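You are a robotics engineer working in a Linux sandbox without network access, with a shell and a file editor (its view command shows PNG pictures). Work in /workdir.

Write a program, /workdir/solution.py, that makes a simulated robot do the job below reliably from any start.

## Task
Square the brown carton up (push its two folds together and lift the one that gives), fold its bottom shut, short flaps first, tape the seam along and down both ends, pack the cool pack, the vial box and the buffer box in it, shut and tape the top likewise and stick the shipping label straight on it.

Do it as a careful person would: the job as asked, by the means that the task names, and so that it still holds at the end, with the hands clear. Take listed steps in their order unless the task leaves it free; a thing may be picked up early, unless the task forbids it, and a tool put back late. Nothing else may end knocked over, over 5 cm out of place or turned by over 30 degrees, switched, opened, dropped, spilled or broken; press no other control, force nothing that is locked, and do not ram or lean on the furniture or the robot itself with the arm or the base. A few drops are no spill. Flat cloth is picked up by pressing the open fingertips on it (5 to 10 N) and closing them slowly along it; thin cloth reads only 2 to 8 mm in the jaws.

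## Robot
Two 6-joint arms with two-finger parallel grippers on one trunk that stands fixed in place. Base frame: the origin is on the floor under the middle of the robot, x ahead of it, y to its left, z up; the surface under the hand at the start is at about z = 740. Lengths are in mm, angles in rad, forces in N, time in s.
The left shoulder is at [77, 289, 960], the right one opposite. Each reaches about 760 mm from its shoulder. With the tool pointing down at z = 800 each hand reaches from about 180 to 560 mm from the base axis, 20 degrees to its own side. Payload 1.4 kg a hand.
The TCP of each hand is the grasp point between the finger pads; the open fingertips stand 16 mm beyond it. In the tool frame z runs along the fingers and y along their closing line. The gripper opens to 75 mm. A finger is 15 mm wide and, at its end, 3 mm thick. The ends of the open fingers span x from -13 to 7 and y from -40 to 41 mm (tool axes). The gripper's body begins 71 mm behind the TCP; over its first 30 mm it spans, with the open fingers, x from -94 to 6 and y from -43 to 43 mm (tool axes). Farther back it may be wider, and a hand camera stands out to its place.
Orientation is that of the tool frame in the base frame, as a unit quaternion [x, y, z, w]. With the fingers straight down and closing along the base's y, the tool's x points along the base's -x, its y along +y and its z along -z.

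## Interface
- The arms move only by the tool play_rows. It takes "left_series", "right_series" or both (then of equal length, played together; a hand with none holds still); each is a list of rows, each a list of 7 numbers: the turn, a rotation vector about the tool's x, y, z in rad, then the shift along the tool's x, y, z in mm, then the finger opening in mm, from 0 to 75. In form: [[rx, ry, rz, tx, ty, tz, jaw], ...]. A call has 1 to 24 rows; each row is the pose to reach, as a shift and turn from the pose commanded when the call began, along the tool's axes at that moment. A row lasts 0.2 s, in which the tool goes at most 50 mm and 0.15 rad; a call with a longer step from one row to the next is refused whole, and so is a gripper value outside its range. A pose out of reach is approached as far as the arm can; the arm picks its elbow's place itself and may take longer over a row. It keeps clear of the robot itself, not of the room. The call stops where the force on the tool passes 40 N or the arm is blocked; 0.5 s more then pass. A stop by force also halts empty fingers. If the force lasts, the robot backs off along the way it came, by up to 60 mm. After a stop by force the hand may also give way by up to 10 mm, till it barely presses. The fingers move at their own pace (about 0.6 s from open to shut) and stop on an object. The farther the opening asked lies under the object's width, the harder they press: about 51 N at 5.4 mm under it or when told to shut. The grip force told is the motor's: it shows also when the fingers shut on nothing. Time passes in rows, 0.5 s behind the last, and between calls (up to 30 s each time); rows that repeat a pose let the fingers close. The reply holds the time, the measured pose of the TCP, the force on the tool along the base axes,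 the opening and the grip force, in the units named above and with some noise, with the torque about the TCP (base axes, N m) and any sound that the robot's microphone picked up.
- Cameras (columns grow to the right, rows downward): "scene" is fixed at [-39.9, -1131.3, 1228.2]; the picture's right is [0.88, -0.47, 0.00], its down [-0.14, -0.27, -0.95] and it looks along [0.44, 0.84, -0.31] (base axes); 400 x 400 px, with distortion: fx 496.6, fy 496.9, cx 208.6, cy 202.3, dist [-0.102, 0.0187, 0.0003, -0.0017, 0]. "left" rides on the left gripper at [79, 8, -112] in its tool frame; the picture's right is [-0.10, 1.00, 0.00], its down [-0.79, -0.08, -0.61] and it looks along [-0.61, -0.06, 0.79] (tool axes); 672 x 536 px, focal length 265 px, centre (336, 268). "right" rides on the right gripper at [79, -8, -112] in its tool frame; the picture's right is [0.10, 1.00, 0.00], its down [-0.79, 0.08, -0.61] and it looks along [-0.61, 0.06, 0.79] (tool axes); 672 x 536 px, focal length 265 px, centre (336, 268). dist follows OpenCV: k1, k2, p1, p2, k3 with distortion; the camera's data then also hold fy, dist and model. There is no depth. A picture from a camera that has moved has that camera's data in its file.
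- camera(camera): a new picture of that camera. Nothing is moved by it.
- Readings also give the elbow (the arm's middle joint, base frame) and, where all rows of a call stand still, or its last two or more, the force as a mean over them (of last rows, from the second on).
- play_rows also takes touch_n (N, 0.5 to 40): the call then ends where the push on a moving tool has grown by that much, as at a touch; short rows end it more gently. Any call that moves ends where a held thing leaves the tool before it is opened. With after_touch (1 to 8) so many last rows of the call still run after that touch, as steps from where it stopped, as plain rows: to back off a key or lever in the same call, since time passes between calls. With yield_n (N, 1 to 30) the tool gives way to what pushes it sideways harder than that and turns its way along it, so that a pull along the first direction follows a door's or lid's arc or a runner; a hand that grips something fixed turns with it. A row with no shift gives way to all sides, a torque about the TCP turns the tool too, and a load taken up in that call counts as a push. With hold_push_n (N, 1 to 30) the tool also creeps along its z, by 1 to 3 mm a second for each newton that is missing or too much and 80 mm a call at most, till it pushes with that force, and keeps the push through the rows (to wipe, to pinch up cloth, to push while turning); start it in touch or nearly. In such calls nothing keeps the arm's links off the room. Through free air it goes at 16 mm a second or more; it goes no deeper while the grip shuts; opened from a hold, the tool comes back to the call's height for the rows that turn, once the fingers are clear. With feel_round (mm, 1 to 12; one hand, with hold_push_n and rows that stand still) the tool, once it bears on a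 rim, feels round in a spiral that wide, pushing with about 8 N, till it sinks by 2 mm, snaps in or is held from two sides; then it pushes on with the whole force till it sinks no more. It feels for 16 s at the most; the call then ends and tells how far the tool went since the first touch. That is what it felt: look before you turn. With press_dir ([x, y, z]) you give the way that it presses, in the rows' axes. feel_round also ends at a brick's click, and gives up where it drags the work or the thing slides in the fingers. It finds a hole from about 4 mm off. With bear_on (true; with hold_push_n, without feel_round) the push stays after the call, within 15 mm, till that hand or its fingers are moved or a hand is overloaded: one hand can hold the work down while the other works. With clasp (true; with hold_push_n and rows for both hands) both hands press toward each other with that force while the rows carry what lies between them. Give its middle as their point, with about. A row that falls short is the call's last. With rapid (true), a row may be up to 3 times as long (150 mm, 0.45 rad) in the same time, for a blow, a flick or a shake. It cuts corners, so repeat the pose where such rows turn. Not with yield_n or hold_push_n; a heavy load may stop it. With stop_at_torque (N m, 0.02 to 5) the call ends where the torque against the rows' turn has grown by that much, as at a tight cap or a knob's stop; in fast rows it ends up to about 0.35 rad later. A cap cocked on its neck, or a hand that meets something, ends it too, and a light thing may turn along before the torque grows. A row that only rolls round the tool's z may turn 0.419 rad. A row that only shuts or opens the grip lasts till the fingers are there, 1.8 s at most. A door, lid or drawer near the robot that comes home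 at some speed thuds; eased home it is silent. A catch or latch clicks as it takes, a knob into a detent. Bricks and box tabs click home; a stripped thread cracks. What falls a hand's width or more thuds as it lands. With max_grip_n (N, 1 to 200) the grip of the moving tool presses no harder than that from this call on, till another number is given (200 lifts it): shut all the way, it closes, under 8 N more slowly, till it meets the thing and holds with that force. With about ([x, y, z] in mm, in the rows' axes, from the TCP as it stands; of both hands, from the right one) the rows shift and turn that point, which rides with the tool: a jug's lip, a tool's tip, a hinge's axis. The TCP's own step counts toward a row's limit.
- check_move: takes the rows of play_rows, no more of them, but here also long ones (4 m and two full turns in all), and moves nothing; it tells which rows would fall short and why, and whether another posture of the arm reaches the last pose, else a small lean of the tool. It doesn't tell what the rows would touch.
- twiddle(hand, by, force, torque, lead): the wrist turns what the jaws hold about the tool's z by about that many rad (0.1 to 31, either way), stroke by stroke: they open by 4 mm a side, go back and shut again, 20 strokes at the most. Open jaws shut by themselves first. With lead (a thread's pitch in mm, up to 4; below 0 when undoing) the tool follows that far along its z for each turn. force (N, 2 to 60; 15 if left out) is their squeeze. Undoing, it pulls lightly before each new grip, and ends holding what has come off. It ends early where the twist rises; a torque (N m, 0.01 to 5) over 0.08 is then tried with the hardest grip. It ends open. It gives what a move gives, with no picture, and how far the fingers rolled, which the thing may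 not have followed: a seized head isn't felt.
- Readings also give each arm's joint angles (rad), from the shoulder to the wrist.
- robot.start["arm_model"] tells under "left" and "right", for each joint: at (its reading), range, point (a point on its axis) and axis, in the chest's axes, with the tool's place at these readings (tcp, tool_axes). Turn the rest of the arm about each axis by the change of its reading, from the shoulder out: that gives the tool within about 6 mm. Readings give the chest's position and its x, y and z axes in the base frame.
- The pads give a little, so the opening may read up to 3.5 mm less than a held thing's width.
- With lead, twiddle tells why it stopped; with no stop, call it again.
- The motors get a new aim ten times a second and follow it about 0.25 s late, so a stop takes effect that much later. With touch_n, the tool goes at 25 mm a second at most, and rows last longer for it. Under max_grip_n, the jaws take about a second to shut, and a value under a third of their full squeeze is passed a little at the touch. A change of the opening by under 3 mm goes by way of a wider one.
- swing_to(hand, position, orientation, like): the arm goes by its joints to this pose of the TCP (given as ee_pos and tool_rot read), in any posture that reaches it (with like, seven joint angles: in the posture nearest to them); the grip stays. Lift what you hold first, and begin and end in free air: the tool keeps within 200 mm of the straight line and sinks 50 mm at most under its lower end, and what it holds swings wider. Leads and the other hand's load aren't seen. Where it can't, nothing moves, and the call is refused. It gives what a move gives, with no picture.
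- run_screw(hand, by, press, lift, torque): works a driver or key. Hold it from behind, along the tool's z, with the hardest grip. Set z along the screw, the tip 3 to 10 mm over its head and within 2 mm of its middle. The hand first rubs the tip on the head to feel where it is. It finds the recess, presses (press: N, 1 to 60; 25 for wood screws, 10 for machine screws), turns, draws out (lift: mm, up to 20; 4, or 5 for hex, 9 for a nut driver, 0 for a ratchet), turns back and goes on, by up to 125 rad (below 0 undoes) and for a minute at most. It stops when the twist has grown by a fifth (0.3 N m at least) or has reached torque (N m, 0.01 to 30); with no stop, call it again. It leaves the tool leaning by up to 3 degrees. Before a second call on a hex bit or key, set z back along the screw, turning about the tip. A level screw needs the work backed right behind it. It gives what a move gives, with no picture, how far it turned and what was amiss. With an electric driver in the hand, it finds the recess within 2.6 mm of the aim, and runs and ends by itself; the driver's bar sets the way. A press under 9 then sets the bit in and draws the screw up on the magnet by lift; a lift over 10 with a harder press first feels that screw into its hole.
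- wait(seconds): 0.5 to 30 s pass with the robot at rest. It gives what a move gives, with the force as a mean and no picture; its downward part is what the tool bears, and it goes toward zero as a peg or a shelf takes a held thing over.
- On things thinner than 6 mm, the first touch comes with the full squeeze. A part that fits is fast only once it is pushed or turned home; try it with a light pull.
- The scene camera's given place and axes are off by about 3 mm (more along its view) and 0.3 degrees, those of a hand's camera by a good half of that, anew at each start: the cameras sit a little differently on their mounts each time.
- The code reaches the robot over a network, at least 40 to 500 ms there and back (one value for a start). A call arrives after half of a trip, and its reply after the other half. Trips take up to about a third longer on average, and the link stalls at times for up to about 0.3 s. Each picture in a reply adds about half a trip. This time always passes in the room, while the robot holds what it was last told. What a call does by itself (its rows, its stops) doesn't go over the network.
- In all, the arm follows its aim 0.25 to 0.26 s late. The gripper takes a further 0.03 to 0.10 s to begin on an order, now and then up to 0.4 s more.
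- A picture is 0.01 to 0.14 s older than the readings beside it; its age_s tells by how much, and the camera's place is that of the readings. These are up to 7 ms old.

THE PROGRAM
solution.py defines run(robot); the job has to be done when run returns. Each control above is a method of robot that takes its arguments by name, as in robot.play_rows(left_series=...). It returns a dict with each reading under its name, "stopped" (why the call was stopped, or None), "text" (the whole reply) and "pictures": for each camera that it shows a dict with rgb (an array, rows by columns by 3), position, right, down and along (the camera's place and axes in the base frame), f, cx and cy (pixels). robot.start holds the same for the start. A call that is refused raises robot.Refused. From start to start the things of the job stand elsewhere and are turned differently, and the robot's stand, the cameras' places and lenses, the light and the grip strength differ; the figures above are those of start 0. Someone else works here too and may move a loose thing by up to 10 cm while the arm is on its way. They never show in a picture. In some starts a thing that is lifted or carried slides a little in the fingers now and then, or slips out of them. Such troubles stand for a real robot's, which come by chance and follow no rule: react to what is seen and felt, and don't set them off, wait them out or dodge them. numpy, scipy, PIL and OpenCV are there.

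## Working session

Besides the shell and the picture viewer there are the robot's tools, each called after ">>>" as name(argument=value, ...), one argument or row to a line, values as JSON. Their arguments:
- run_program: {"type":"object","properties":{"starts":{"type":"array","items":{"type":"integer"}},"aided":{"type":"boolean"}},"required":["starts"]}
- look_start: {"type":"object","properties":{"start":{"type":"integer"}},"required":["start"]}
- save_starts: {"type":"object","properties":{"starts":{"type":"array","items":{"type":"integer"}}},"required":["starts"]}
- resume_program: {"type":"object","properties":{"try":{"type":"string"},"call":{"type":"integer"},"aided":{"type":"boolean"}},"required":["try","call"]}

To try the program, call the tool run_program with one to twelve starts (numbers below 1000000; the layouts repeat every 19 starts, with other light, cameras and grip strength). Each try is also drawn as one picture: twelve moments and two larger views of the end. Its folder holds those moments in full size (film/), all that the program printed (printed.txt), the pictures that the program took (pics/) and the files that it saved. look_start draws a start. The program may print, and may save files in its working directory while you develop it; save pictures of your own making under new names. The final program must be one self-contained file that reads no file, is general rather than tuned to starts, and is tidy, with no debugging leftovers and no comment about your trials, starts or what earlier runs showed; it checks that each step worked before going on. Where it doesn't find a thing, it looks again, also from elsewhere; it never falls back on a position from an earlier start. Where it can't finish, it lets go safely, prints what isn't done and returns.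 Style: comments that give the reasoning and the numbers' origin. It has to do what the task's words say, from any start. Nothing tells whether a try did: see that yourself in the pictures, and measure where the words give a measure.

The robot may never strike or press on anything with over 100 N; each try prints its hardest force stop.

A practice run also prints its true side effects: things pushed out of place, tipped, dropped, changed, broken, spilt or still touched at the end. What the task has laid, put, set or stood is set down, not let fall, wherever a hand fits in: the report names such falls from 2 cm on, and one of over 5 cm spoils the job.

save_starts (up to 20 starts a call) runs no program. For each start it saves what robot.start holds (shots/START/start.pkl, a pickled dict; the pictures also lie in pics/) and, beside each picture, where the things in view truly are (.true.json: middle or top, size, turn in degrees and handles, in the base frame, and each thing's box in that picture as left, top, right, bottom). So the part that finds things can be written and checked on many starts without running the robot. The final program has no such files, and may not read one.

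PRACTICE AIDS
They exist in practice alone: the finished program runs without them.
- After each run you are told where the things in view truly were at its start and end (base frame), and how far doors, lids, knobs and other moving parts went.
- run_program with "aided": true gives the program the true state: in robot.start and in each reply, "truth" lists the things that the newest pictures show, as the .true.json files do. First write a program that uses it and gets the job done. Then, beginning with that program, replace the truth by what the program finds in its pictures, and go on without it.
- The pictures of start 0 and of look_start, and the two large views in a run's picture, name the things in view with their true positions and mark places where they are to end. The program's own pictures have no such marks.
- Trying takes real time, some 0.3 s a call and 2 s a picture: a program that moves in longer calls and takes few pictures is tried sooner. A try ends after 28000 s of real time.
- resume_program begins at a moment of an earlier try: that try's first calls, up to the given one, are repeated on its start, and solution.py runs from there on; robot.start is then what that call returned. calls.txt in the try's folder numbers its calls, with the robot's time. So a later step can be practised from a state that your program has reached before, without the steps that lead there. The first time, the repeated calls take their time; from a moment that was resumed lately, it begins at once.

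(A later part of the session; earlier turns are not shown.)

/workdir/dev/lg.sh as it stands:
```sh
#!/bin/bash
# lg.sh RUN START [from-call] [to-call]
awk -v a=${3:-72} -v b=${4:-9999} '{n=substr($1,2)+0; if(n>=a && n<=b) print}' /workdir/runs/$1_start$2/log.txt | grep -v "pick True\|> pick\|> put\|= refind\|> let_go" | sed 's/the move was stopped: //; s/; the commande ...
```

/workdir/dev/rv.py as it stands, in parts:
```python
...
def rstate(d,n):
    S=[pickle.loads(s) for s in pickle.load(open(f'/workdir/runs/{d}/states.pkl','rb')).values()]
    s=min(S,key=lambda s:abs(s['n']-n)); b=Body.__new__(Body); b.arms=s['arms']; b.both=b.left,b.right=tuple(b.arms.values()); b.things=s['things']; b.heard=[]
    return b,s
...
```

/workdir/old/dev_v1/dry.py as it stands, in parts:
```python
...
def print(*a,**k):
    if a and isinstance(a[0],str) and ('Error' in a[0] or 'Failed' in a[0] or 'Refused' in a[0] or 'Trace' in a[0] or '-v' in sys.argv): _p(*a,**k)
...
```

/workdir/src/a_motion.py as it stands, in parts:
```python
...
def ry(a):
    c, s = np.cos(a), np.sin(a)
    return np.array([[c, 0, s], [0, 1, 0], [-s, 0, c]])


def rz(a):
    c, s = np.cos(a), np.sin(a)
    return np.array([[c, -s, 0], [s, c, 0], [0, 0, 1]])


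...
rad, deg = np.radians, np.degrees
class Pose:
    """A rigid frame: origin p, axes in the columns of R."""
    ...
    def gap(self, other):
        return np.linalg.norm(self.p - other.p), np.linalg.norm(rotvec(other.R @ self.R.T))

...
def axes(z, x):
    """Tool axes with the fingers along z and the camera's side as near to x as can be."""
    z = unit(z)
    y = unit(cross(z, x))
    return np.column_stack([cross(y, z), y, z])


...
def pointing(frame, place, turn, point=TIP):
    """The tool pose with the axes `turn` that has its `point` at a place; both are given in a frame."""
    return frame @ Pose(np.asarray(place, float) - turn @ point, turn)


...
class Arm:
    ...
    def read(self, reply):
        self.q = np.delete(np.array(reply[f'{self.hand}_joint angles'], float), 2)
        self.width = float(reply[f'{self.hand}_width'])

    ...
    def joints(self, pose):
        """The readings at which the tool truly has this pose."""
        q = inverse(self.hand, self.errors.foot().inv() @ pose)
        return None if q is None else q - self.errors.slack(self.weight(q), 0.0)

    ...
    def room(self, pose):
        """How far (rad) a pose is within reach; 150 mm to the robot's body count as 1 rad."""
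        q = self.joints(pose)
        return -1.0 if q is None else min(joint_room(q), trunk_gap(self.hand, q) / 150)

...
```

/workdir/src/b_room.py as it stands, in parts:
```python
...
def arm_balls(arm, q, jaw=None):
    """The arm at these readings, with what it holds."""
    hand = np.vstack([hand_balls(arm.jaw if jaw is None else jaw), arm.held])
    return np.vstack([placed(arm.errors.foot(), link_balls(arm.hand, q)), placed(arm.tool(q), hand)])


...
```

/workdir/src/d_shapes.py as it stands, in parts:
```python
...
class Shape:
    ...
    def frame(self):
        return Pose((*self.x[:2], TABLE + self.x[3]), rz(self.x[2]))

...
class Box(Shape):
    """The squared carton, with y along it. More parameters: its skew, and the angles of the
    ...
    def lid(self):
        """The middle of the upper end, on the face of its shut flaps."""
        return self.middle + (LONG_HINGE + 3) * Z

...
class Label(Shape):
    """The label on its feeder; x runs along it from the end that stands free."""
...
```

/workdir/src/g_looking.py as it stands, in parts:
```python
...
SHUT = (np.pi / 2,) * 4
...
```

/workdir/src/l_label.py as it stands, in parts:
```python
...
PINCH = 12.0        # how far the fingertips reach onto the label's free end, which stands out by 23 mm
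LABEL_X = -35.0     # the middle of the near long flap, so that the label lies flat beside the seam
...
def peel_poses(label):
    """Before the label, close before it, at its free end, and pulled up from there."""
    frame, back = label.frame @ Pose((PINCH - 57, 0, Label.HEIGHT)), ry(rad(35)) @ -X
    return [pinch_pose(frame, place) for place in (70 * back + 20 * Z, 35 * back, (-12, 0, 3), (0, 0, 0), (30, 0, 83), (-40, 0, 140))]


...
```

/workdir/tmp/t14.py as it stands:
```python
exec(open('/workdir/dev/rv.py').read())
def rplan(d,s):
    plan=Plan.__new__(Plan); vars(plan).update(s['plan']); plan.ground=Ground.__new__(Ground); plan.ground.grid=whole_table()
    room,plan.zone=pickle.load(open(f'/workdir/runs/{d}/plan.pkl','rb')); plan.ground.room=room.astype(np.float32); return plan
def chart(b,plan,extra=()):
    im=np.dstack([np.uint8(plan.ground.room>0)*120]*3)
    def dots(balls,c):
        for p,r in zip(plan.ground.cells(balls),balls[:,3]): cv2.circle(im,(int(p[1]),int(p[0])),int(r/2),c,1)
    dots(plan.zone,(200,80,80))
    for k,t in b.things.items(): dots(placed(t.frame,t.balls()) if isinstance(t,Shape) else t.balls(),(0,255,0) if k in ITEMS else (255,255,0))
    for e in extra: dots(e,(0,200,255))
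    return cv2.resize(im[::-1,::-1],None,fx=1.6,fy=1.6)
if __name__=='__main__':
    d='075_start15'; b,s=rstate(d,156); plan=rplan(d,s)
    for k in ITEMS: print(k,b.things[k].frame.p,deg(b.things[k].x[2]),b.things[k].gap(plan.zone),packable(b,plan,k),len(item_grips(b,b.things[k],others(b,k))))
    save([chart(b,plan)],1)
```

```bash
cd /workdir && grep -B6 -A3 FAILED tmp/dry_6.txt tmp/dry_11.txt | cut -c1-220; grep -h -E 'tight|TRUNK|ARMS' tmp/dry_{5,6,11,14}.txt | awk '{print $3,$4}' | sort | uniq -c; sed -n 140,360p src/i_carton.py
```

```text
      3 ARMS -0
      1 ARMS -1
      1 ARMS -10
      1 ARMS -11
      1 ARMS -12
      1 ARMS -13
      1 ARMS -14
      1 ARMS -17
      1 ARMS -19
      1 ARMS -2
      1 ARMS -20
      1 ARMS -22
      1 ARMS -27
      1 ARMS -3
      4 ARMS -4
      2 ARMS -5
      1 ARMS -6
      1 ARMS -7
      2 ARMS -8
      2 ARMS -9
      5 ARMS 0
     11 ARMS 1
      2 ARMS 10
      9 ARMS 11
     10 ARMS 12
      3 ARMS 13
      6 ARMS 14
      6 ARMS 15
      7 ARMS 16
      2 ARMS 17
      3 ARMS 18
      4 ARMS 19
      3 ARMS 2
      3 ARMS 20
      6 ARMS 21
      5 ARMS 22
      9 ARMS 3
      3 ARMS 4
      7 ARMS 5
      8 ARMS 6
      9 ARMS 7
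      6 ARMS 8
      6 ARMS 9
     22 TRUNK right
    still, pusher = body.both[::int(side)]
    travel(body, {still: stop_pose(F, side, shift=(0, 20, 50)), pusher: raise_pose(F, side, start, 30) + 40 * Z}, 0)
    confirm(body, 'carton', still, pusher)
    body.move({still: [stop_pose(F, side, shift=(0, 6, 13))]}, 15)
    body.settle(still, pusher)
    raise_walls(body, F, side, set_stop(body, F, side), start)


# --------------------------------------------------------- tipping and turning

NEXT_STANCE = {'lying': 'stilts', 'stilts': 'lying shut', 'lying shut': 'upright'}
# Where the end walls are clasped, from their middles, so that the hands' roots stay off the table.
CLASP_SHIFT = {'lying': vec(0, 0, 22), 'stilts': vec(-20, 0, 0), 'lying shut': vec(-18, 0, 22)}


def clasp_pose(arm, box, goal, share, gap=0.0, lift=0.0, swing=-56.0):
    """Both open fingertips on an end wall, a share of the way from box to goal. The wrist leans
    32 degrees off the wall's normal: at first toward `swing` degrees ahead of the vertical."""
    angle = share * np.pi / 2 * (goal.stance != box.stance)
    between = box.frame.toward(goal.frame, share)
    height = (box.middle.p[2] - TABLE) * np.cos(angle) + (goal.middle.p[2] - TABLE) * np.sin(angle) + lift
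    wrist = ry(angle + rad(swing)) @ (0, arm.side * np.cos(rad(32)), np.sin(rad(32)))
    place = ry(angle) @ CLASP_SHIFT[box.stance] + (0, arm.side * (LONG + BOARD + gap), height)
    return pointing(between, place, axes(-wrist, -arm.side * Y), vec(-9, 0, 16))


def clasp_swing(arm, box, goal):
    """The joints' least room and the swing that gives the most: a quarter turn takes nearly the
    whole range of the wrist's pitch."""
    def room(swing):
        return min(arm.room(clasp_pose(arm, box, goal, *stage, swing))
                   for stage in ((0, 22, 0), (0, 0, 0), (0, 0, 22), (0.5, 0, 22), (1, 0, 22), (1, 22, 0)))
    return max((room(swing), swing) for swing in (range(-66, -43, 2) if goal.stance != box.stance else range(-40, 21, 5)))


def clasp(body, goal):
    """Lifts the carton between both hands and sets it down as the goal: in the same stance, or
    turned a quarter with its near side up."""
    box = body.things['carton']
    swings = {arm: clasp_swing(arm, box, goal)[1] for arm in body.both}

    def at(arm, share, gap, lift=0):
        return clasp_pose(arm, box, goal, share, gap, lift, swings[arm])

    def squeeze(rows):
        body.press({arm: (TIP, [(at(arm, share, gap, lift), box.frame.toward(goal.frame, share).R @ (0, -arm.side * force, 0))
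                                for share, gap, lift, force in rows]) for arm in body.both})

    travel(body, {arm: at(arm, 0, 30, 90) for arm in body.both}, OPEN)
    confirm(body, 'carton', *body.both)
    body.move({arm: [at(arm, 0, 22), at(arm, 0, 12)] for arm in body.both}, 22)
    body.settle(*body.both)
    squeeze([(0, gap, 0, force) for gap, force in ((6, 0), (2, 0), (0, 2), (0, 4), (0, 6), (0, 7), (0, 7))])
    body.things['carton'] = goal
    squeeze([(0, 0, lift, 7) for lift in (8, 16, 22)] + [(share, 0, 22, 7) for share in np.linspace(0.04, 1, 21)])
    squeeze([(1, 0, lift, 7) for lift in (15, 9, 4, 0, -3, -3)]
            + [(1, gap, 0, force) for gap, force in ((0, 4), (0, 1), (5, 0), (15, 0), (22, 0))])
    body.move({arm: [Pose(at(arm, 1, 45, 60).p, at(arm, 0.75, 45).R)] for arm in body.both})


def steer_pose(arm, lid, point, normal, off=0.0, up=0.0):
    """The shut fingers reaching 24 mm below a wall's upper edge and touching that at a point of
    the lid; the right hand takes the opposite point."""
    normal = lid.R @ normal * arm.side
    point = lid @ (point * arm.side) + normal * off + up * Z
    turn = arm.eased(Pose(point, leaning(25 * arm.side)), 0.25).R
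    ends, roots = np.stack([finger_corners(0, side).reshape(2, 4, 3) for side in (-1, 1)], axis=1).reshape(2, 8, 3) @ turn.T
    level = ends[:, 2].min() + 24
    rim = ends + (roots - ends) * ((level - ends[:, 2]) / (roots - ends)[:, 2])[:, None]
    place = point - rim.mean(axis=0)
    return Pose(place - normal * ((place + np.vstack([ends, rim]) - point) @ normal).min(), turn)


def steer(body, place, turn, point, normal):
    """Turns the carton and slides it to a place, squeezed with 4.5 N between two fingertips."""
    box = body.things['carton']
    end = box.moved(Pose(place, rz(box.frame.yaw + turn)))

    def squeeze(rows):
        lids = [box.lid.toward(end.lid, t) for t, _, _ in rows]
        body.press({arm: (TIP, [(steer_pose(arm, lid, point, normal, off), -force * arm.side * unit(lid.R @ (unit(point) + normal)))
                                for lid, (_, off, force) in zip(lids, rows)]) for arm in body.both})

    travel(body, {arm: steer_pose(arm, box.lid, point, normal, 25, 60) for arm in body.both}, 0)
    confirm(body, 'carton', *body.both)
    body.move({arm: [steer_pose(arm, box.lid, point, normal, *way) for way in ((18, 30), (15, 0))] for arm in body.both}, 15)
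    body.settle(*body.both, within=2, tries=2)
    count = int(max(box.frame.gap(end.frame) / vec(8, 0.075))) + 6
    body.things['carton'] = end
    squeeze([(0, off, force) for off, force in ((8, 0), (3, 0), (0, 1), (0, 3), (0, 4.5))]
            + [(t, 0, 4.5) for t in np.r_[np.linspace(0, 1, count), 1, 1]])
    squeeze([(1, off, force) for off, force in ((0, 2), (2, 0), (8, 0), (15, 0))])
    body.move({arm: [steer_pose(arm, end.lid, point, normal, 25, 60)] for arm in body.both}, 20)


LONG_WALLS, END_WALLS = (vec(SHORT + BOARD, 38, 0), X), (vec(-25, LONG + BOARD, 0), Y)


# ------------------------------------------------------------------- folding

def hinge_frame(box):
    return box.middle + SHORT_HINGE * Z


def fold_short_flaps(body, peak):
    """Bends both short flaps in to a peak angle (degrees), with the fingertips 52 mm from the
    creases. Held there for 20 s, they keep about 0.6 of that angle; without the wait only half."""
    B, point = hinge_frame(body.things['carton']), vec(4, 0, 15)

    def at(arm, angle, off=0.0):
        place = rx(arm.side * rad(angle)) @ (0, arm.side * (BOARD + off), 52) + (0, arm.side * LONG, 0)
        return pointing(B, place, outward(arm.side, np.interp(angle, (100, 150), (32, 22))), point)

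    def bend(angles, share):
        body.press({arm: (point, [(at(arm, angle), B.R @ rx(arm.side * rad(min(angle, 110))) @ (-arm.side * Y)
                                   * share * np.interp(angle, (0, 45), (0.5, 3))) for angle in angles]) for arm in body.both})

    clear = {arm: arm.eased(at(arm, 0, 35) + 20 * Z) for arm in body.both}
    travel(body, clear, 30)
    confirm(body, 'carton', *body.both)
    body.move({arm: [at(arm, 0, 15)] for arm in body.both}, 15)
    body.settle(*body.both)
    bend(np.linspace(0, 70, 16), 1)
    bend(np.linspace(70, peak, int((peak - 70) / 5) + 2), 1)
    body.wait(20)
    bend(np.linspace(peak, peak / 2, 12), 0)
    body.things['carton'].x[5:7] = rad(0.6 * peak)
    body.move({arm: [pose] for arm, pose in clear.items()})


def bar_axes(azimuth, slope, roll):
    """The shut fingers' slanted back edge as a bar that points this way (degrees)."""
    return rz(rad(azimuth)) @ ry(rad(slope)) @ rx(rad(roll)) @ ry(-rad(45)) @ axes(-Z, X)


# The points of the fingers that bear on the long flaps' edges, and on the short flaps.
FLAP_POINT, BAR_POINT = {'left': vec(-37, 0, -11), 'right': vec(6, 10, -16)}, vec(-50, 0, -24)


def flap_pose(arm, B, angle, off=0.0):
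    """The left hand on the near long flap's edge, or the right one on the far flap's. At last
    the left one's fingers lie across the seam."""
    if arm.hand == 'left':
        along, turn = 68, bar_axes(np.interp(angle, (65, 88), (-128, -135)), np.interp(angle, (45, 72, 88), (17, 12, 4)),
                                   np.interp(angle, (50, 80), (35, 28)))
    else:
        along, turn = -10, ry(-rad(np.interp(angle, (45, 72), (39, 43)))) @ rx(rad(40)) @ axes(-Z, -Y)
    edge = ry(-rad(angle)) @ (2, 0, FLAP) + (SHORT + 0.3 * off, along, LONG_HINGE - SHORT_HINGE + off)
    return pointing(B, edge * (-arm.side, 1, 1), turn, FLAP_POINT[arm.hand])


def flap_force(arm, B, angle):
    """Mostly downward, so that the table's friction holds the carton."""
    right = arm.hand == 'right'
    return B.R @ (arm.side * np.interp(angle, (0, 12, 30, 50, 75), (2, 4.5 + right, 3 + right, 2, 0)), 0,
                  -np.interp(angle, (0, 30, 50, 75, 90), (8, 8, 6, 6, 5 if right else 16)) - right)


def bar_pose(B, up, along=0.0):
    """The right hand's fingers lying along the seam, over both short flaps."""
    return pointing(B, (2, 8 + along, up), rz(rad(22)) @ rx(rad(45)) @ axes(-Z, Y), BAR_POINT)


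def fold_long_flaps(body, hold_short):
    """Shuts both long flaps and leaves the left hand lying on them. With hold_short the right hand
    first keeps the short flaps down till the near long flap is over them."""
    B, (left, right) = hinge_frame(body.things['carton']), body.both
    extra = {arm: np.zeros(3) for arm in body.both}

    def touch(*arms):
        body.press({arm: (FLAP_POINT[arm.hand], [(flap_pose(arm, B, 0, off), flap_force(arm, B, 0) * share * (share, 1, 1))
                                                 for off, share in ((8, 0), (3, 0.1), (0, 0.4), (0, 0.7), (0, 1))]) for arm in arms})

    def bend(angles, *arms):
        body.follow({arm: (FLAP_POINT[arm.hand], [(flap_pose(arm, B, angle), flap_force(arm, B, angle)) for angle in angles])
                     for arm in arms}, extra)

    def beside(arm):
        return arm.eased(flap_pose(arm, B, 0, 30) + (0, 100 * arm.side, 15))

    def above(arm):
        return [arm.eased(flap_pose(arm, B, 0, 28)), flap_pose(arm, B, 0, 14)]

    if hold_short:
        travel(body, {left: beside(left), right: right.eased(bar_pose(B, 85, -170))}, 0)
        confirm(body, 'carton', left, right)
        body.move({left: above(left), right: [right.eased(bar_pose(B, 75, -30)), bar_pose(B, 45)]}, 20)
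        body.settle(left, right)
        body.press({right: (BAR_POINT, [(bar_pose(B, up), -np.interp(up, (-18, 25), (9, 0)) * Z) for up in np.linspace(40, -18, 10)])})
        touch(left)
        bend(np.linspace(2, 44, 13), left)
        body.move({right: [bar_pose(B, 0), bar_pose(B, 12, -5), bar_pose(B, 16, -110),
                           right.eased(bar_pose(B, 30, -190)), right.eased(bar_pose(B, 85, -200))]}, 15)
        travel(body, {right: beside(right)})
        body.move({right: above(right)}, 20)
        body.settle(right)
        touch(right)
        bend(np.linspace(2, 44, 10), right)
    else:
        travel(body, {arm: beside(arm) for arm in body.both}, 0)
        confirm(body, 'carton', left, right)
        body.move({arm: above(arm) for arm in body.both}, 20)
        body.settle(left, right)
        touch(left, right)
        bend(np.r_[np.linspace(2, 20, 6), np.linspace(24, 44, 6)], left, right)
    bend(np.linspace(48, 76, 9), left, right)
    angles = np.r_[np.linspace(78, 90, 6), 90, 90]
    body.press({left: (FLAP_POINT['left'], [(flap_pose(left, B, angle), flap_force(left, B, angle)) for angle in angles]),
                right: (FLAP_POINT['right'], [(flap_pose(right, B, min(angle, 82)), -4 * Z) for angle in angles])})
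    body.press({right: (TIP, [(flap_pose(right, B, 82, off), -force * Z) for off, force in ((0, 2), (5, 0), (15, 0), (30, 0))])})
    body.things['carton'].x[5:] = SHUT
    body.move({right: [right.eased(right.meant + (0, -160, 40))]})
    box, _ = measure(body, body.things['carton'])
    if box.x[7:].min() < rad(55):
        raise Failed('a long flap has slipped from under the hand')
```

```bash
cd /workdir && grep -B8 -A3 FAILED tmp/dry_14.txt tmp/dry_5.txt | cut -c1-260; grep -h -B1 -E 'TRUNK' tmp/dry_{5,6,11,14}.txt | head -30
```

```text
tmp/dry_14.txt-#460 t1085    > pick  tape gun right [-38. -18.  28.]@0 60.0
tmp/dry_14.txt-#472 t1111    = pick True
tmp/dry_14.txt-#477 t1122    roller [  19.6 -121.7  -18.5] > [   2.7 -136.1  -48. ]
tmp/dry_14.txt-#480 t1129    roller [   7.3 -110.7   36.2] > [   2.5 -117.3   23.6]
tmp/dry_14.txt-#482 t1132    roller [  4.2 -77.3  28.2] > [  2.9 -86.4  24.5]
tmp/dry_14.txt-#490 t1152    > put  right [ 415. -448.  740.]@70 60.0
tmp/dry_14.txt-#500 t1176  STEP label_carton
tmp/dry_14.txt-#501 t1177  > peel 
tmp/dry_14.txt:#505 t1190  FAILED the right arm does not reach [ 386. -171.  885.] reach:301 < route:610 < travel:664 < peel:2364 < label_carton:2829
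tmp/dry_14.txt-#505 t1190  > let_go 
tmp/dry_14.txt-#508 t1200  > smooth  [318.  40. 846.]@90
tmp/dry_14.txt-#518 t1232  STEP return_gun
#30 t58  > pick  tape gun right [-76. -18.  28.]@180 60.0
#35 t65    TRUNK right [ 264.  -420.4  777.6] 7
#35 t65    TRUNK right [ 263.9 -420.4  767.6] -1
#36 t67    TRUNK right [ 263.9 -420.4  767.6] -1
#36 t67    TRUNK right [ 263.9 -420.4  767.6] -1
#36 t67    TRUNK right [ 263.9 -420.4  767.6] -1
#36 t67    TRUNK right [ 263.9 -420.4  767.6] -1
#36 t67    TRUNK right [ 263.9 -420.4  767.6] -1
--
#540 t1286  > put  right [ 340. -399.  740.]@5 60.0
#543 t1292    TRUNK right [ 264.9 -420.5  777.6] 7
#543 t1292    TRUNK right [ 264.7 -420.5  772.4] 3
#543 t1292    TRUNK right [ 264.5 -420.4  767.2] -1
#544 t1294    TRUNK right [ 252.1 -417.4  761.8] -6
#544 t1294    TRUNK right [ 252.1 -417.4  761.8] -6
#545 t1295    TRUNK right [ 252.1 -417.4  761.8] -6
#545 t1295    TRUNK right [ 252.1 -417.4  761.8] -6
#545 t1295    TRUNK right [ 252.1 -417.4  761.8] -6
#545 t1295    TRUNK right [ 252.1 -417.4  761.8] -6
--
#43 t74  > drag  [298. -25. 740.]@0
#49 t87    TRUNK right [ 282.1 -145.3  755.6] 3
#49 t87    TRUNK right [ 276.5 -153.   756.1] -2
#49 t87    TRUNK right [ 276.5 -153.   756.1] -2
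#49 t87    TRUNK right [ 276.5 -153.   756.1] -2
#49 t87    TRUNK right [ 287.7 -143.7  759.3] 4
#49 t87    TRUNK right [ 290.9 -140.   763.4] 7
```

```bash
cd /workdir && cat src/l_label.py; grep -c TRUNK tmp/dry_{5,6,11,14}.txt; grep -E 'places|label' tmp/dry_14.txt | head
```

```text
# ----------------------------------------------------------------- labelling

PINCH = 12.0        # how far the fingertips reach onto the label's free end, which stands out by 23 mm
LABEL_X = -35.0     # the middle of the near long flap, so that the label lies flat beside the seam


def pinch_pose(frame, place, pitch=35.0):
    """Fingers along the label and pitched down, one above it and one below."""
    return pointing(frame, place, ry(rad(pitch)) @ axes(X, Y))


def peel_poses(label):
    """Before the label, close before it, at its free end, and pulled up from there."""
    frame, back = label.frame @ Pose((PINCH - 57, 0, Label.HEIGHT)), ry(rad(35)) @ -X
    return [pinch_pose(frame, place) for place in (70 * back + 20 * Z, 35 * back, (-12, 0, 3), (0, 0, 0), (30, 0, 83), (-40, 0, 140))]


def peel(body):
    right = body.right
    for _ in range(3):
        planned = body.things['label']
        label = refind(body, 'label', look_round(body, planned.frame.p + Label.HEIGHT * Z, 230, [right]), [right])
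        if label.frame.gap(planned.frame)[0] < 15:
            break
    before, near, under, end, up, away = peel_poses(label)
    travel(body, {right: before}, 26)
    body.move({right: [near]}, 15)
    body.settle(right)
    body.move({right: [under, end]}, 8)
    body.settle(right)
    body.fingers(right, 0, 5, max_grip_n=200)
    right.pinching = True
    body.move({right: [up]}, 5)
    body.move({right: [away, right.eased(Pose((*away.p[:2], TABLE + 270), away.R))]}, 15)


def unpeel(body):
    """Lays a label that could not be stuck on back on its feeder."""
    right = body.right
    before, near, under, end, up, away = peel_poses(body.things['label'])
    travel(body, {right: away})
    body.move({right: [up, end + 8 * Z]}, 8)
    right.pinching = False
    body.fingers(right, 26)
    body.move({right: [near, before]}, 8)


def stick(body):
    """Lets the hanging label's far end touch the lid and lowers the pinched end round that. The
    left hand holds it down while the right one lets go."""
    left, right = body.both
    lid = body.things['carton'].lid
    frame = lid @ Pose((LABEL_X, 0, 0), rz(np.pi / 2))

    def at(slope, up=0.0):
        """It hangs from the fingers at a slope of 48 degrees, with 101 mm between its ends."""
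        return pinch_pose(frame, ry(rad(slope)) @ (-101, 0, 0) + (57, 0, up), np.interp(slope, (10, 48), (31, 35)))

    def finger(y, up=0.0):
        return pointing(lid, (LABEL_X, y, up), leaning(32))

    travel(body, {right: at(48, 70), left: rest_pose('left')})
    confirm(body, 'carton', right)
    body.move({right: [at(48, 25)]}, 15)
    body.settle(right)
    right.pinching = False      # from its first touch on, the label belongs to the lid
    body.move({right: [at(48, 8)] + [at(slope) for slope in (48, 40, 32, 24, 16, 8, 3)]}, 8)
    body.play({left: route(body, left, finger(60, 70), 0)}, {left: 0})
    body.move({left: [finger(35, 20)]}, 20)
    body.settle(left)
    body.press({left: (TIP, [(finger(y, up), -force * Z) for y, up, force in (
        (35, 10, 0), (35, 3, 0), (35, 0, 2), (35, 0, 6), (35, 0, 6), (35, 0, 2), (35, 10, 0), (20, 14, 0), (5, 12, 0),
        (5, 3, 0), (5, 0, 2), (5, 0, 6), (5, 0, 6))])})
    end = right.meant
    body.move({right: [end + 4 * Z] * 2}, jaws={right: 10})
    body.move({right: [end + lid.R @ (0, -10, 5), end + lid.R @ (0, -25, 6)]}, 4)
    body.move({right: [end + lid.R @ (0, -70, 40)]}, 15)
    body.press({left: (TIP, [(finger(5, up), -force * Z) for up, force in ((0, 2), (5, 0), (20, 0), (50, 0))])})
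    rest(body, right)


def smooth(body, frame):
    """Dabs the label down all over with both fingertips; rubbing would drag it."""
    left = body.left

    def at(along, across, up):
        return pointing(frame, (along, across, up), rz(-np.pi / 2) @ outward(1, 20))

    travel(body, {left: left.eased(at(35, 0, 60)), body.right: rest_pose('right')}, 24)
    body.move({left: [at(35, 0, 16)]}, 20)
    body.settle(left)
    body.press({left: (TIP, [(at(along, across, up), -force * Z)
                             for along, across in ((35, 0), (35, 24), (35, -24), (0, -24), (0, 24), (-15, 0), (-35, 0), (-35, 24), (-35, -24))
                             for up, force in ((14, 0), (4, 0), (0, 3), (0, 7), (0, 7), (0, 2), (14, 0))])})
    body.move({left: [left.eased(left.meant + 50 * Z)]})


def stuck_label(body):
    """The label as it lies on the lid (its frame, x to the left), or None."""
    box, views = measure(body, body.things['carton'])
    label = Label(box.lid @ Pose((LABEL_X, 0, 0), rz(np.pi / 2)))
    label.x[3] = box.lid.p[2] - TABLE - Label.HEIGHT
    label.spread[3] = 2
    return label.frame + Label.HEIGHT * Z if fit(label, views).support > 0.45 else None
tmp/dry_5.txt:0
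tmp/dry_6.txt:0
tmp/dry_11.txt:16
tmp/dry_14.txt:6
#3 t4  places [368.  20. 740.] [298. -25. 740.]@0
#3 t4  label [ 492.1 -215.6] -21.5° s0.98
#500 t1176  STEP label_carton
#505 t1190  FAILED the right arm does not reach [ 386. -171.  885.] reach:301 < route:610 < travel:664 < peel:2364 < label_carton:2829
```

```bash
cd /workdir && cat > tmp/t27.py <<'EOF'
exec(open('/workdir/tmp/t14.py').read().split("if __name__")[0])
np.set_printoptions(precision=2,suppress=True)
for n in range(19):
    d=sorted(glob.glob(f'/workdir/runs/07[4-6]_start{n}'))[-1].split('/')[-1]
    b,s=rstate(d,70); L=b.things['label']; P=peel_poses(L)
    print(n,L.frame.p[:2].round(),deg(L.frame.yaw).round(),np.array([b.right.room(p) for p in P]),b.right.joints(P[0]))
EOF
python3 tmp/t27.py
```

```text
0 [ 686. -382.] 12.0 [0.83 0.78 0.75 0.72 0.61 0.72] [-0.44  0.56  1.89 -0.21  1.05  1.15]
1 [ 615. -327.] 1.0 [0.57 0.56 0.56 0.55 0.55 0.57] [-0.19  0.3   2.38 -0.42  1.45  1.49]
2 [ 551. -229.] 0.0 [0.4  0.43 0.43 0.44 0.44 0.43] [ 0.14  0.09  2.65 -0.49  1.7   1.64]
3 [ 600. -328.] 0.0 [0.6  0.61 0.61 0.6  0.6  0.62] [-0.21  0.24  2.45 -0.46  1.42  1.43]
4 [ 559. -265.] -2.0 [0.33 0.4  0.42 0.42 0.42 0.42] [ 0.01  0.    2.72 -0.59  1.62  1.64]
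5 [ 648. -280.] -0.0 [0.5  0.5  0.49 0.49 0.49 0.5 ] [-0.06  0.36  2.27 -0.43  1.5   1.56]
6 [ 538. -439.] -11.0 [0.45 0.53 0.59 0.6  0.59 0.62] [-0.5   0.13  2.6  -0.48  1.33  1.43]
7 [ 595. -224.] -0.0 [0.43 0.44 0.44 0.44 0.45 0.44] [ 0.11  0.13  2.58 -0.59  1.64  1.63]
8 [ 640. -240.] 8.0 [0.61 0.6  0.6  0.6  0.59 0.61] [-0.05  0.31  2.34 -0.49  1.42  1.45]
9 [ 598. -297.] -11.0 [0.38 0.39 0.4  0.4  0.41 0.39] [ 0.05  0.18  2.53 -0.53  1.76  1.68]
10 [ 697. -327.] -17.0 [0.27 0.28 0.29 0.29 0.3  0.28] [-0.    0.45  2.11 -0.39  1.79  1.79]
11 [ 548. -296.] -22.0 [0.1  0.15 0.17 0.18 0.21 0.13] [ 0.24  0.08  2.63 -0.39  2.08  1.96]
12 [ 631. -398.] -11.0 [0.53 0.53 0.52 0.52 0.52 0.53] [-0.29  0.34  2.31 -0.44  1.47  1.53]
13 [ 694. -349.] -33.0 [0.04 0.08 0.1  0.11 0.14 0.07] [ 0.14  0.48  2.02 -0.25  2.15  2.02]
14 [ 492. -216.] -22.0 [-0.16 -0.06 -0.01  0.02  0.08 -0.09] [ 0.61 -0.01  2.65 -0.13  2.29  2.22]
15 [ 567. -421.] 2.0 [0.63 0.7  0.75 0.8  0.87 0.84] [-0.58  0.23  2.42 -0.39  1.08  1.09]
16 [ 678. -327.] -4.0 [0.51 0.51 0.51 0.5  0.5  0.51] [-0.14  0.42  2.18 -0.44  1.51  1.55]
17 [ 535. -461.] 3.0 [0.68 0.72 0.77 0.81 0.91 0.88] [-0.76  0.24  2.37 -0.27  0.94  1.01]
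18 [ 595. -309.] 33.0 [0.7  0.74 0.76 0.78 0.74 0.73] [-0.5   0.5   1.96  0.07  0.74  0.72]
```

```bash
cd /workdir && cat > tmp/t27.py <<'EOF'
exec(open('/workdir/tmp/t14.py').read().split("if __name__")[0])
np.set_printoptions(precision=2,suppress=True)
def PP(label,pitch,side=1,yaw=0):
    frame, back = label.frame @ Pose((PINCH - 57, 0, Label.HEIGHT),rz(rad(yaw))), ry(rad(pitch)) @ -X
    return [pointing(frame, place, ry(rad(pitch)) @ axes(X, side*Y)) for place in (70 * back + 20 * Z, 35 * back, (-12, 0, 3), (0, 0, 0), (30, 0, 83), (-40, 0, 140))]
for n in (11,13,14,10):
    d=sorted(glob.glob(f'/workdir/runs/07[4-6]_start{n}'))[-1].split('/')[-1]
    b,s=rstate(d,70); L=b.things['label']; b.things={k:b.things[k] for k in('label','leaflet')}; b.things['carton']=Box(s['plan']['places']['upright'],'upright',SHUT)
    for pitch,side,yaw in ((35,1,0),(27,1,0),(20,1,0),(12,1,0),(50,1,0),(35,-1,0),(35,1,10),(25,1,8)):
        P=PP(L,pitch,side,yaw); print(n,pitch,side,yaw,np.array([b.right.room(p) for p in P]),[round(b.things['carton'].gap(arm_balls(b.right,b.right.joints(p),26))) for p in P],b.right.joints(P[0]))
    frame=b.things['carton'].lid@Pose((LABEL_X, 0, 0), rz(np.pi / 2))
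    for side in(1,-1):
        P=[pointing(frame,ry(rad(sl))@(-101,0,0)+(57,0,up),ry(rad(35))@axes(X,side*Y)) for sl,up in((48,70),(48,0),(3,0))]; print('  stick',side,np.array([b.right.room(p) for p in P]),b.right.joints(P[2]))
EOF
python3 tmp/t27.py
```

```text
11 35 1 0 [0.1  0.15 0.17 0.18 0.21 0.13] [85, 55, 47, 48, 120, 163] [ 0.24  0.08  2.63 -0.39  2.08  1.96]
11 27 1 0 [0.15 0.19 0.22 0.23 0.26 0.18] [60, 36, 34, 36, 103, 146] [ 0.29  0.21  2.76 -0.78  2.17  1.91]
11 20 1 0 [0.21 0.21 0.22 0.24 0.31 0.24] [37, 22, 25, 28, 89, 130] [ 0.32  0.42  2.83 -1.19  2.24  1.85]
11 12 1 0 [-0.15 -0.18 -0.12 -0.09  0.33  0.3 ] [13, 12, 20, 24, 73, 112] [ 0.35  0.75  2.84 -1.69  2.3   1.76]
11 50 1 0 [0.07 0.1  0.11 0.13 0.16 0.08] [127, 89, 72, 73, 150, 185] [0.15 0.06 2.33 0.16 1.92 1.99]
11 35 -1 0 [0.67 0.71 0.76 0.79 0.91 0.87] [61, 55, 61, 65, 104, 129] [ 0.46  0.25  2.38 -0.21  2.24 -1.  ]
11 35 1 10 [0.31 0.33 0.34 0.35 0.36 0.33] [95, 68, 60, 60, 124, 169] [ 0.1   0.05  2.69 -0.5   1.83  1.74]
11 25 1 8 [0.21 0.33 0.35 0.35 0.37 0.33] [64, 46, 44, 46, 104, 147] [ 0.17  0.26  2.84 -1.02  1.95  1.75]
  stick 1 [0.72 0.72 0.5 ] [0.38 0.46 2.13 0.1  0.71 0.6 ]
  stick -1 [-0.23 -0.23 -0.34] [ 0.49  0.24  2.5  -0.14  0.77 -2.4 ]
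13 35 1 0 [0.04 0.08 0.1  0.11 0.14 0.07] [136, 139, 149, 160, 220, 206] [ 0.14  0.48  2.02 -0.25  2.15  2.02]
13 27 1 0 [0.1  0.14 0.16 0.17 0.2  0.13] [109, 120, 135, 146, 203, 187] [ 0.17  0.53  2.15 -0.57  2.23  1.95]
13 20 1 0 [0.18 0.21 0.23 0.24 0.27 0.21] [87, 107, 126, 138, 190, 171] [ 0.2   0.61  2.23 -0.87  2.29  1.88]
13 12 1 0 [0.29 0.28 0.31 0.33 0.35 0.31] [68, 97, 120, 131, 173, 153] [ 0.22  0.77  2.26 -1.24  2.35  1.77]
13 50 1 0 [-0.02  0.01  0.02  0.04  0.07 -0.01] [190, 181, 180, 191, 255, 230] [0.07 0.52 1.68 0.28 1.98 2.07]
13 35 -1 0 [0.73 0.69 0.66 0.64 0.53 0.62] [132, 120, 123, 131, 204, 192] [ 0.28  0.66  1.7  -0.04  2.24 -1.  ]
13 35 1 10 [0.23 0.25 0.26 0.27 0.29 0.25] [128, 128, 137, 147, 209, 199] [ 0.05  0.44  2.11 -0.39  1.95  1.82]
13 25 1 8 [0.26 0.28 0.29 0.3  0.32 0.28] [96, 107, 122, 133, 190, 177] [ 0.1   0.52  2.26 -0.79  2.06  1.8 ]
  stick 1 [0.72 0.72 0.43] [ 0.4   0.38  2.23 -0.05  0.71  0.61]
  stick -1 [-0.2  -0.2  -0.31] [ 0.52  0.15  2.58 -0.29  0.78 -2.37]
14 35 1 0 [-0.16 -0.06 -0.01  0.02  0.08 -0.09] [72, 38, 20, 18, 101, 135] [ 0.61 -0.01  2.65 -0.13  2.29  2.22]
14 27 1 0 [-0.12 -0.    0.05  0.08  0.15 -0.03] [53, 17, 4, 1, 84, 125] [ 0.67  0.1   2.76 -0.45  2.42  2.18]
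14 20 1 0 [-0.04  0.08  0.14  0.17  0.23  0.06] [29, -3, -11, -14, 69, 116] [ 0.72  0.29  2.83 -0.83  2.53  2.1 ]
14 12 1 0 [ 0.02 -0.08 -0.09 -0.09  0.34  0.22] [2, -26, -30, -33, 50, 105] [ 0.77  0.62  2.86 -1.39  2.63  1.94]
14 50 1 0 [-0.15 -0.09 -0.07 -0.04  0.02 -0.14] [98, 71, 47, 45, 126, 138] [ 0.46 -0.04  2.39  0.31  2.04  2.21]
14 35 -1 0 [0.73 0.72 0.74 0.76 0.87 0.76] [36, -1, 1, 5, 64, 114] [ 0.75  0.24  2.32  0.07  2.37 -0.75]
14 35 1 10 [0.12 0.18 0.21 0.23 0.27 0.16] [78, 39, 23, 21, 103, 143] [ 0.48 -0.1   2.78 -0.35  2.08  1.94]
14 25 1 8 [0.13 0.21 0.24 0.26 0.3  0.19] [46, 12, 1, -1, 81, 132] [ 0.58  0.12  2.91 -0.83  2.26  1.93]
  stick 1 [0.7 0.7 0.4] [0.43 0.42 2.2  0.01 0.69 0.61]
  stick -1 [-0.22 -0.22 -0.32] [ 0.56  0.21  2.55 -0.24  0.76 -2.38]
10 35 1 0 [0.27 0.28 0.29 0.29 0.3  0.28] [123, 119, 125, 135, 197, 194] [-0.    0.45  2.11 -0.39  1.79  1.79]
10 27 1 0 [0.3  0.31 0.32 0.32 0.33 0.31] [98, 101, 112, 122, 180, 176] [ 0.01  0.51  2.24 -0.73  1.82  1.76]
10 20 1 0 [0.33 0.34 0.34 0.35 0.35 0.34] [78, 88, 104, 114, 167, 160] [ 0.02  0.61  2.32 -1.03  1.84  1.73]
10 12 1 0 [0.17 0.2  0.26 0.29 0.38 0.37] [61, 80, 98, 108, 154, 142] [ 0.03  0.77  2.35 -1.36  1.86  1.69]
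10 50 1 0 [0.24 0.25 0.26 0.26 0.27 0.25] [173, 159, 156, 165, 231, 228] [-0.03  0.5   1.74  0.19  1.72  1.82]
10 35 -1 0 [0.83 0.8  0.77 0.74 0.62 0.75] [124, 131, 130, 135, 201, 179] [ 0.19  0.54  1.95 -0.28  1.94 -1.23]
10 35 1 10 [0.43 0.43 0.43 0.43 0.43 0.43] [132, 123, 126, 134, 192, 198] [-0.1   0.46  2.1  -0.41  1.56  1.63]
10 25 1 8 [0.41 0.41 0.41 0.41 0.41 0.41] [104, 102, 112, 119, 172, 176] [-0.08  0.54  2.27 -0.83  1.62  1.65]
  stick 1 [0.68 0.68 0.5 ] [0.37 0.41 2.19 0.04 0.67 0.64]
  stick -1 [-0.17 -0.17 -0.29] [ 0.48  0.18  2.55 -0.2   0.73 -2.35]
```

```bash
cd /workdir && cat > tmp/t27.py <<'EOF'
exec(open('/workdir/tmp/t14.py').read().split("if __name__")[0])
np.set_printoptions(precision=2,suppress=True)
def PP(label,pitch,phi,yaw):
    frame, back = label.frame @ Pose((PINCH - 57, 0, Label.HEIGHT),rz(rad(yaw))), ry(rad(pitch)) @ -X
    return [pointing(frame, place, ry(rad(pitch)) @ rz(rad(phi))@axes(X, Y)) for place in (50 * back + 10 * Z, 30 * back, (-12, 0, 3), (0, 0, 0), (30, 0, 83), (-10, 0, 140))]
for n in (11,13,14):
    d=sorted(glob.glob(f'/workdir/runs/07[4-6]_start{n}'))[-1].split('/')[-1]
    b,s=rstate(d,70); L=b.things['label']; b.things={k:b.things[k] for k in('label','leaflet')}; b.things['carton']=Box(s['plan']['places']['upright'],'upright',SHUT)
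    for pitch,phi,yaw in ((35,0,0),(35,6,0),(35,12,0),(35,18,0),(30,12,0),(35,6,4),(35,0,6)):
        P=PP(L,pitch,phi,yaw); print(n,pitch,phi,yaw,np.array([b.right.room(p) for p in P]),[round(b.things['carton'].gap(arm_balls(b.right,b.right.joints(p),26))) for p in P],b.right.joints(P[0]))
EOF
python3 tmp/t27.py; grep -h 'stuck_label' runs/07[56]_*/log.txt | cut -c1-100 | head -20
```

```text
11 35 0 0 [0.13 0.15 0.17 0.18 0.21 0.17] [68, 54, 47, 48, 120, 166] [ 0.21  0.22  2.61 -0.52  2.06  1.93]
11 35 6 0 [0.19 0.21 0.22 0.23 0.26 0.22] [78, 65, 58, 60, 129, 174] [ 0.14  0.22  2.65 -0.62  1.9   1.87]
11 35 12 0 [0.24 0.25 0.26 0.27 0.29 0.27] [88, 76, 71, 73, 139, 182] [ 0.07  0.24  2.67 -0.7   1.74  1.82]
11 35 18 0 [0.28 0.29 0.3  0.31 0.33 0.31] [99, 88, 84, 86, 150, 191] [-0.01  0.28  2.68 -0.77  1.58  1.78]
11 30 12 0 [0.26 0.28 0.29 0.3  0.31 0.29] [74, 65, 62, 65, 129, 171] [ 0.08  0.33  2.74 -0.94  1.78  1.8 ]
11 35 6 4 [0.26 0.28 0.29 0.3  0.31 0.29] [83, 70, 64, 65, 132, 177] [ 0.09  0.22  2.66 -0.65  1.81  1.79]
11 35 0 6 [0.25 0.26 0.27 0.28 0.3  0.28] [74, 61, 54, 55, 122, 169] [ 0.13  0.21  2.64 -0.59  1.92  1.81]
13 35 0 0 [0.06 0.08 0.1  0.11 0.14 0.1 ] [137, 142, 149, 160, 220, 225] [ 0.11  0.57  1.99 -0.32  2.13  2.  ]
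13 35 6 0 [0.12 0.13 0.15 0.16 0.18 0.15] [134, 137, 144, 154, 217, 224] [ 0.07  0.55  2.05 -0.43  2.    1.94]
13 35 12 0 [0.16 0.18 0.19 0.2  0.22 0.19] [133, 136, 142, 152, 216, 225] [ 0.02  0.55  2.09 -0.52  1.86  1.9 ]
13 35 18 0 [0.2  0.21 0.22 0.23 0.25 0.22] [135, 137, 142, 152, 216, 227] [-0.02  0.56  2.12 -0.6   1.72  1.86]
13 30 12 0 [0.2  0.21 0.22 0.23 0.25 0.22] [117, 123, 131, 142, 204, 212] [ 0.04  0.59  2.16 -0.71  1.9   1.86]
13 35 6 4 [0.19 0.2  0.21 0.22 0.24 0.21] [131, 134, 140, 151, 213, 222] [ 0.04  0.55  2.07 -0.47  1.92  1.87]
13 35 0 6 [0.18 0.19 0.2  0.21 0.23 0.2 ] [130, 134, 141, 151, 213, 220] [ 0.07  0.55  2.04 -0.41  2.01  1.88]
14 35 0 0 [-0.1  -0.05 -0.01  0.02  0.08 -0.01] [56, 35, 20, 18, 101, 142] [ 0.55  0.12  2.66 -0.3   2.25  2.16]
14 35 6 0 [0.   0.05 0.08 0.1  0.15 0.08] [61, 40, 26, 24, 108, 145] [ 0.49  0.1   2.74 -0.48  2.12  2.05]
14 35 12 0 [0.09 0.12 0.15 0.17 0.21 0.15] [66, 46, 33, 32, 114, 146] [ 0.42  0.11  2.8  -0.64  1.98  1.97]
14 35 18 0 [0.16 0.19 0.21 0.22 0.26 0.21] [71, 53, 42, 42, 121, 146] [ 0.33  0.14  2.85 -0.78  1.82  1.9 ]
14 30 12 0 [0.12 0.16 0.18 0.2  0.25 0.19] [50, 32, 22, 21, 103, 145] [ 0.45  0.21  2.86 -0.88  2.04  1.94]
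14 35 6 4 [0.1  0.13 0.16 0.18 0.22 0.16] [61, 41, 28, 26, 109, 146] [ 0.44  0.09  2.78 -0.55  2.03  1.96]
14 35 0 6 [0.06 0.1  0.13 0.15 0.2  0.13] [56, 35, 21, 19, 102, 146] [ 0.48  0.08  2.73 -0.44  2.13  2.  ]
#741 t1697  = stuck_label (from 738) [329.  27. 844.]@92
#1241 t2554  = stuck_label (from 1238) [336.  26. 845.]@92
#1265 t2601  = stuck_label (from 1259) [335.  25. 846.]@92
#1285 t2644  = stuck_label (from 1279) [335.  26. 845.]@92
#1633 t3383  = stuck_label (from 1629) [316.  25. 846.]@92
#1655 t3428  = stuck_label (from 1649) [316.  25. 846.]@92
#1679 t3477  = stuck_label (from 1673) [316.  25. 846.]@92
#756 t1727  = stuck_label (from 750) [328.  26. 845.]@92
#772 t1770  = stuck_label (from 765) [328.  25. 844.]@92
#812 t1541  = stuck_label (from 806) [329.  23. 846.]@92
#827 t1576  = stuck_label (from 821) [329.  22. 845.]@92
#685 t1610  = stuck_label (from 682) [334.  26. 845.]@91
#698 t1650  = stuck_label (from 694) [334.  25. 845.]@91
#820 t1544  = stuck_label (from 814) [327.  24. 845.]@92
#836 t1583  = stuck_label (from 829) [327.  24. 846.]@92
#693 t1583  = stuck_label (from 687) [325.  26. 845.]@92
#709 t1625  = stuck_label (from 702) [325.  26. 845.]@92
```

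```bash
cd /workdir && W=170 dev/lg.sh 074 11 70 200 | head -50; for n in $(seq 0 18); do d=$(ls -d runs/07[4-6]_start$n | tail -1); grep -m1 ' tape gun \[' $d/log.txt | cut -c1-50; done
```

```text
#70 t125 places [388. 0. 740.] [363. -85. 740.]@0
#70 t125 carton [328.8 20.1] -0.0° s0.99 | err [2.8 2.1] -0.0°
#70 t125 tape gun [ 340.4 -398.9] 5.1° s0.91 | err [1.4 2.1] 0.1°
#70 t125 label [ 548. -296.1] -21.7° s0.98 | err [2. 0.9] 0.3°
#70 t125 cool pack [330.2 329.6] 94.4° s0.77 | err [ 5.2 -1.4] -0.6°
#70 t125 vial box [240.4 210.8] 77.1° s0.73 | err [2.4 2.8] 0.1°
#70 t125 buffer box [512.4 -84.6] 69.5° s0.86 | err [3.4 1.4] -0.5°
#70 t125 STEP square_up
#70 t125 > haul buffer box
#72 t156 confirm buffer box s0.53 [ 6.1 -1.5] -0.9° || err [3.4 1.4] -0.5°
#82 t171 = haul True
#101 t204 > drag [363. -85. 740.]@0
#104 t207 confirm carton s1.00 [-0.5 0.2] 0.0° s0.99 [-0.7 0.6] 0.2° s0.99 [ 0.4 -0.2] -0.1° || err [2.8 2.1] -0.0°
#115 t228 > drag [363. -85. 740.]@0
#118 t231 confirm carton s1.00 [0. 1.] 0.0° s1.00 [0.4 1.5] 0.2° s0.99 [0.5 0.5] -0.1° || err [2.3 0.6] -0.4°
#129 t251 > drag [363. -85. 740.]@0
#132 t254 confirm carton s1.00 [-0.4 0.8] 0.1° s1.00 [-0.2 1.2] 0.2° s0.99 [-0. 0.5] -0.1° || err [2.6 0.8] -0.5°
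#161 t304 > haul vial box
#163 t307 confirm vial box s0.68 [10. -2.3] -0.3° || err [2.4 2.8] 0.1°
#173 t323 = haul True
#193 t358 > review 
#70 t148  tape gun [ 442.9 -499.3] 11.5° s0.99 | e
#70 t141  tape gun [ 545.2 -481.9] -12.0° s0.94 | 
#70 t151  tape gun [ 390.7 -355.5] 10.7° s0.97 | e
#70 t125  tape gun [ 439.5 -453.4] 10.6° s0.97 | e
#70 t118  tape gun [ 460.6 -420.8] -12.0° s0.98 | 
#70 t121  tape gun [ 486.9 -404.9] 10.1° s0.99 | e
#70 t120  tape gun [ 337.1 -521.6] 0.3° s0.97 | er
#70 t135  tape gun [ 434.7 -349.2] 9.9° s0.99 | er
#70 t142  tape gun [ 425.8 -275.4] 12.2° s0.96 | e
#70 t130  tape gun [ 381.5 -374.2] 5.1° s0.98 | er
#70 t144  tape gun [ 522.3 -492.2] -1.2° s0.97 | e
#70 t125  tape gun [ 340.4 -398.9] 5.1° s0.91 | er
#70 t139  tape gun [ 452.1 -548.2] 6.2° s0.99 | er
#140 t274  tape gun [ 483.6 -408. ] 8.2° s0.97 | e
#69 t128  tape gun [ 444.5 -411.9] -2.6° s0.98 | e
#70 t147  tape gun [ 404.3 -589.7] 13.1° s0.93 | e
#70 t128  tape gun [ 478.8 -409.9] 14.2° s0.99 | e
#70 t136  tape gun [ 332.3 -590.2] 8.3° s0.90 | er
#70 t115  tape gun [ 390.7 -357.8] 4.4° s0.98 | er
```

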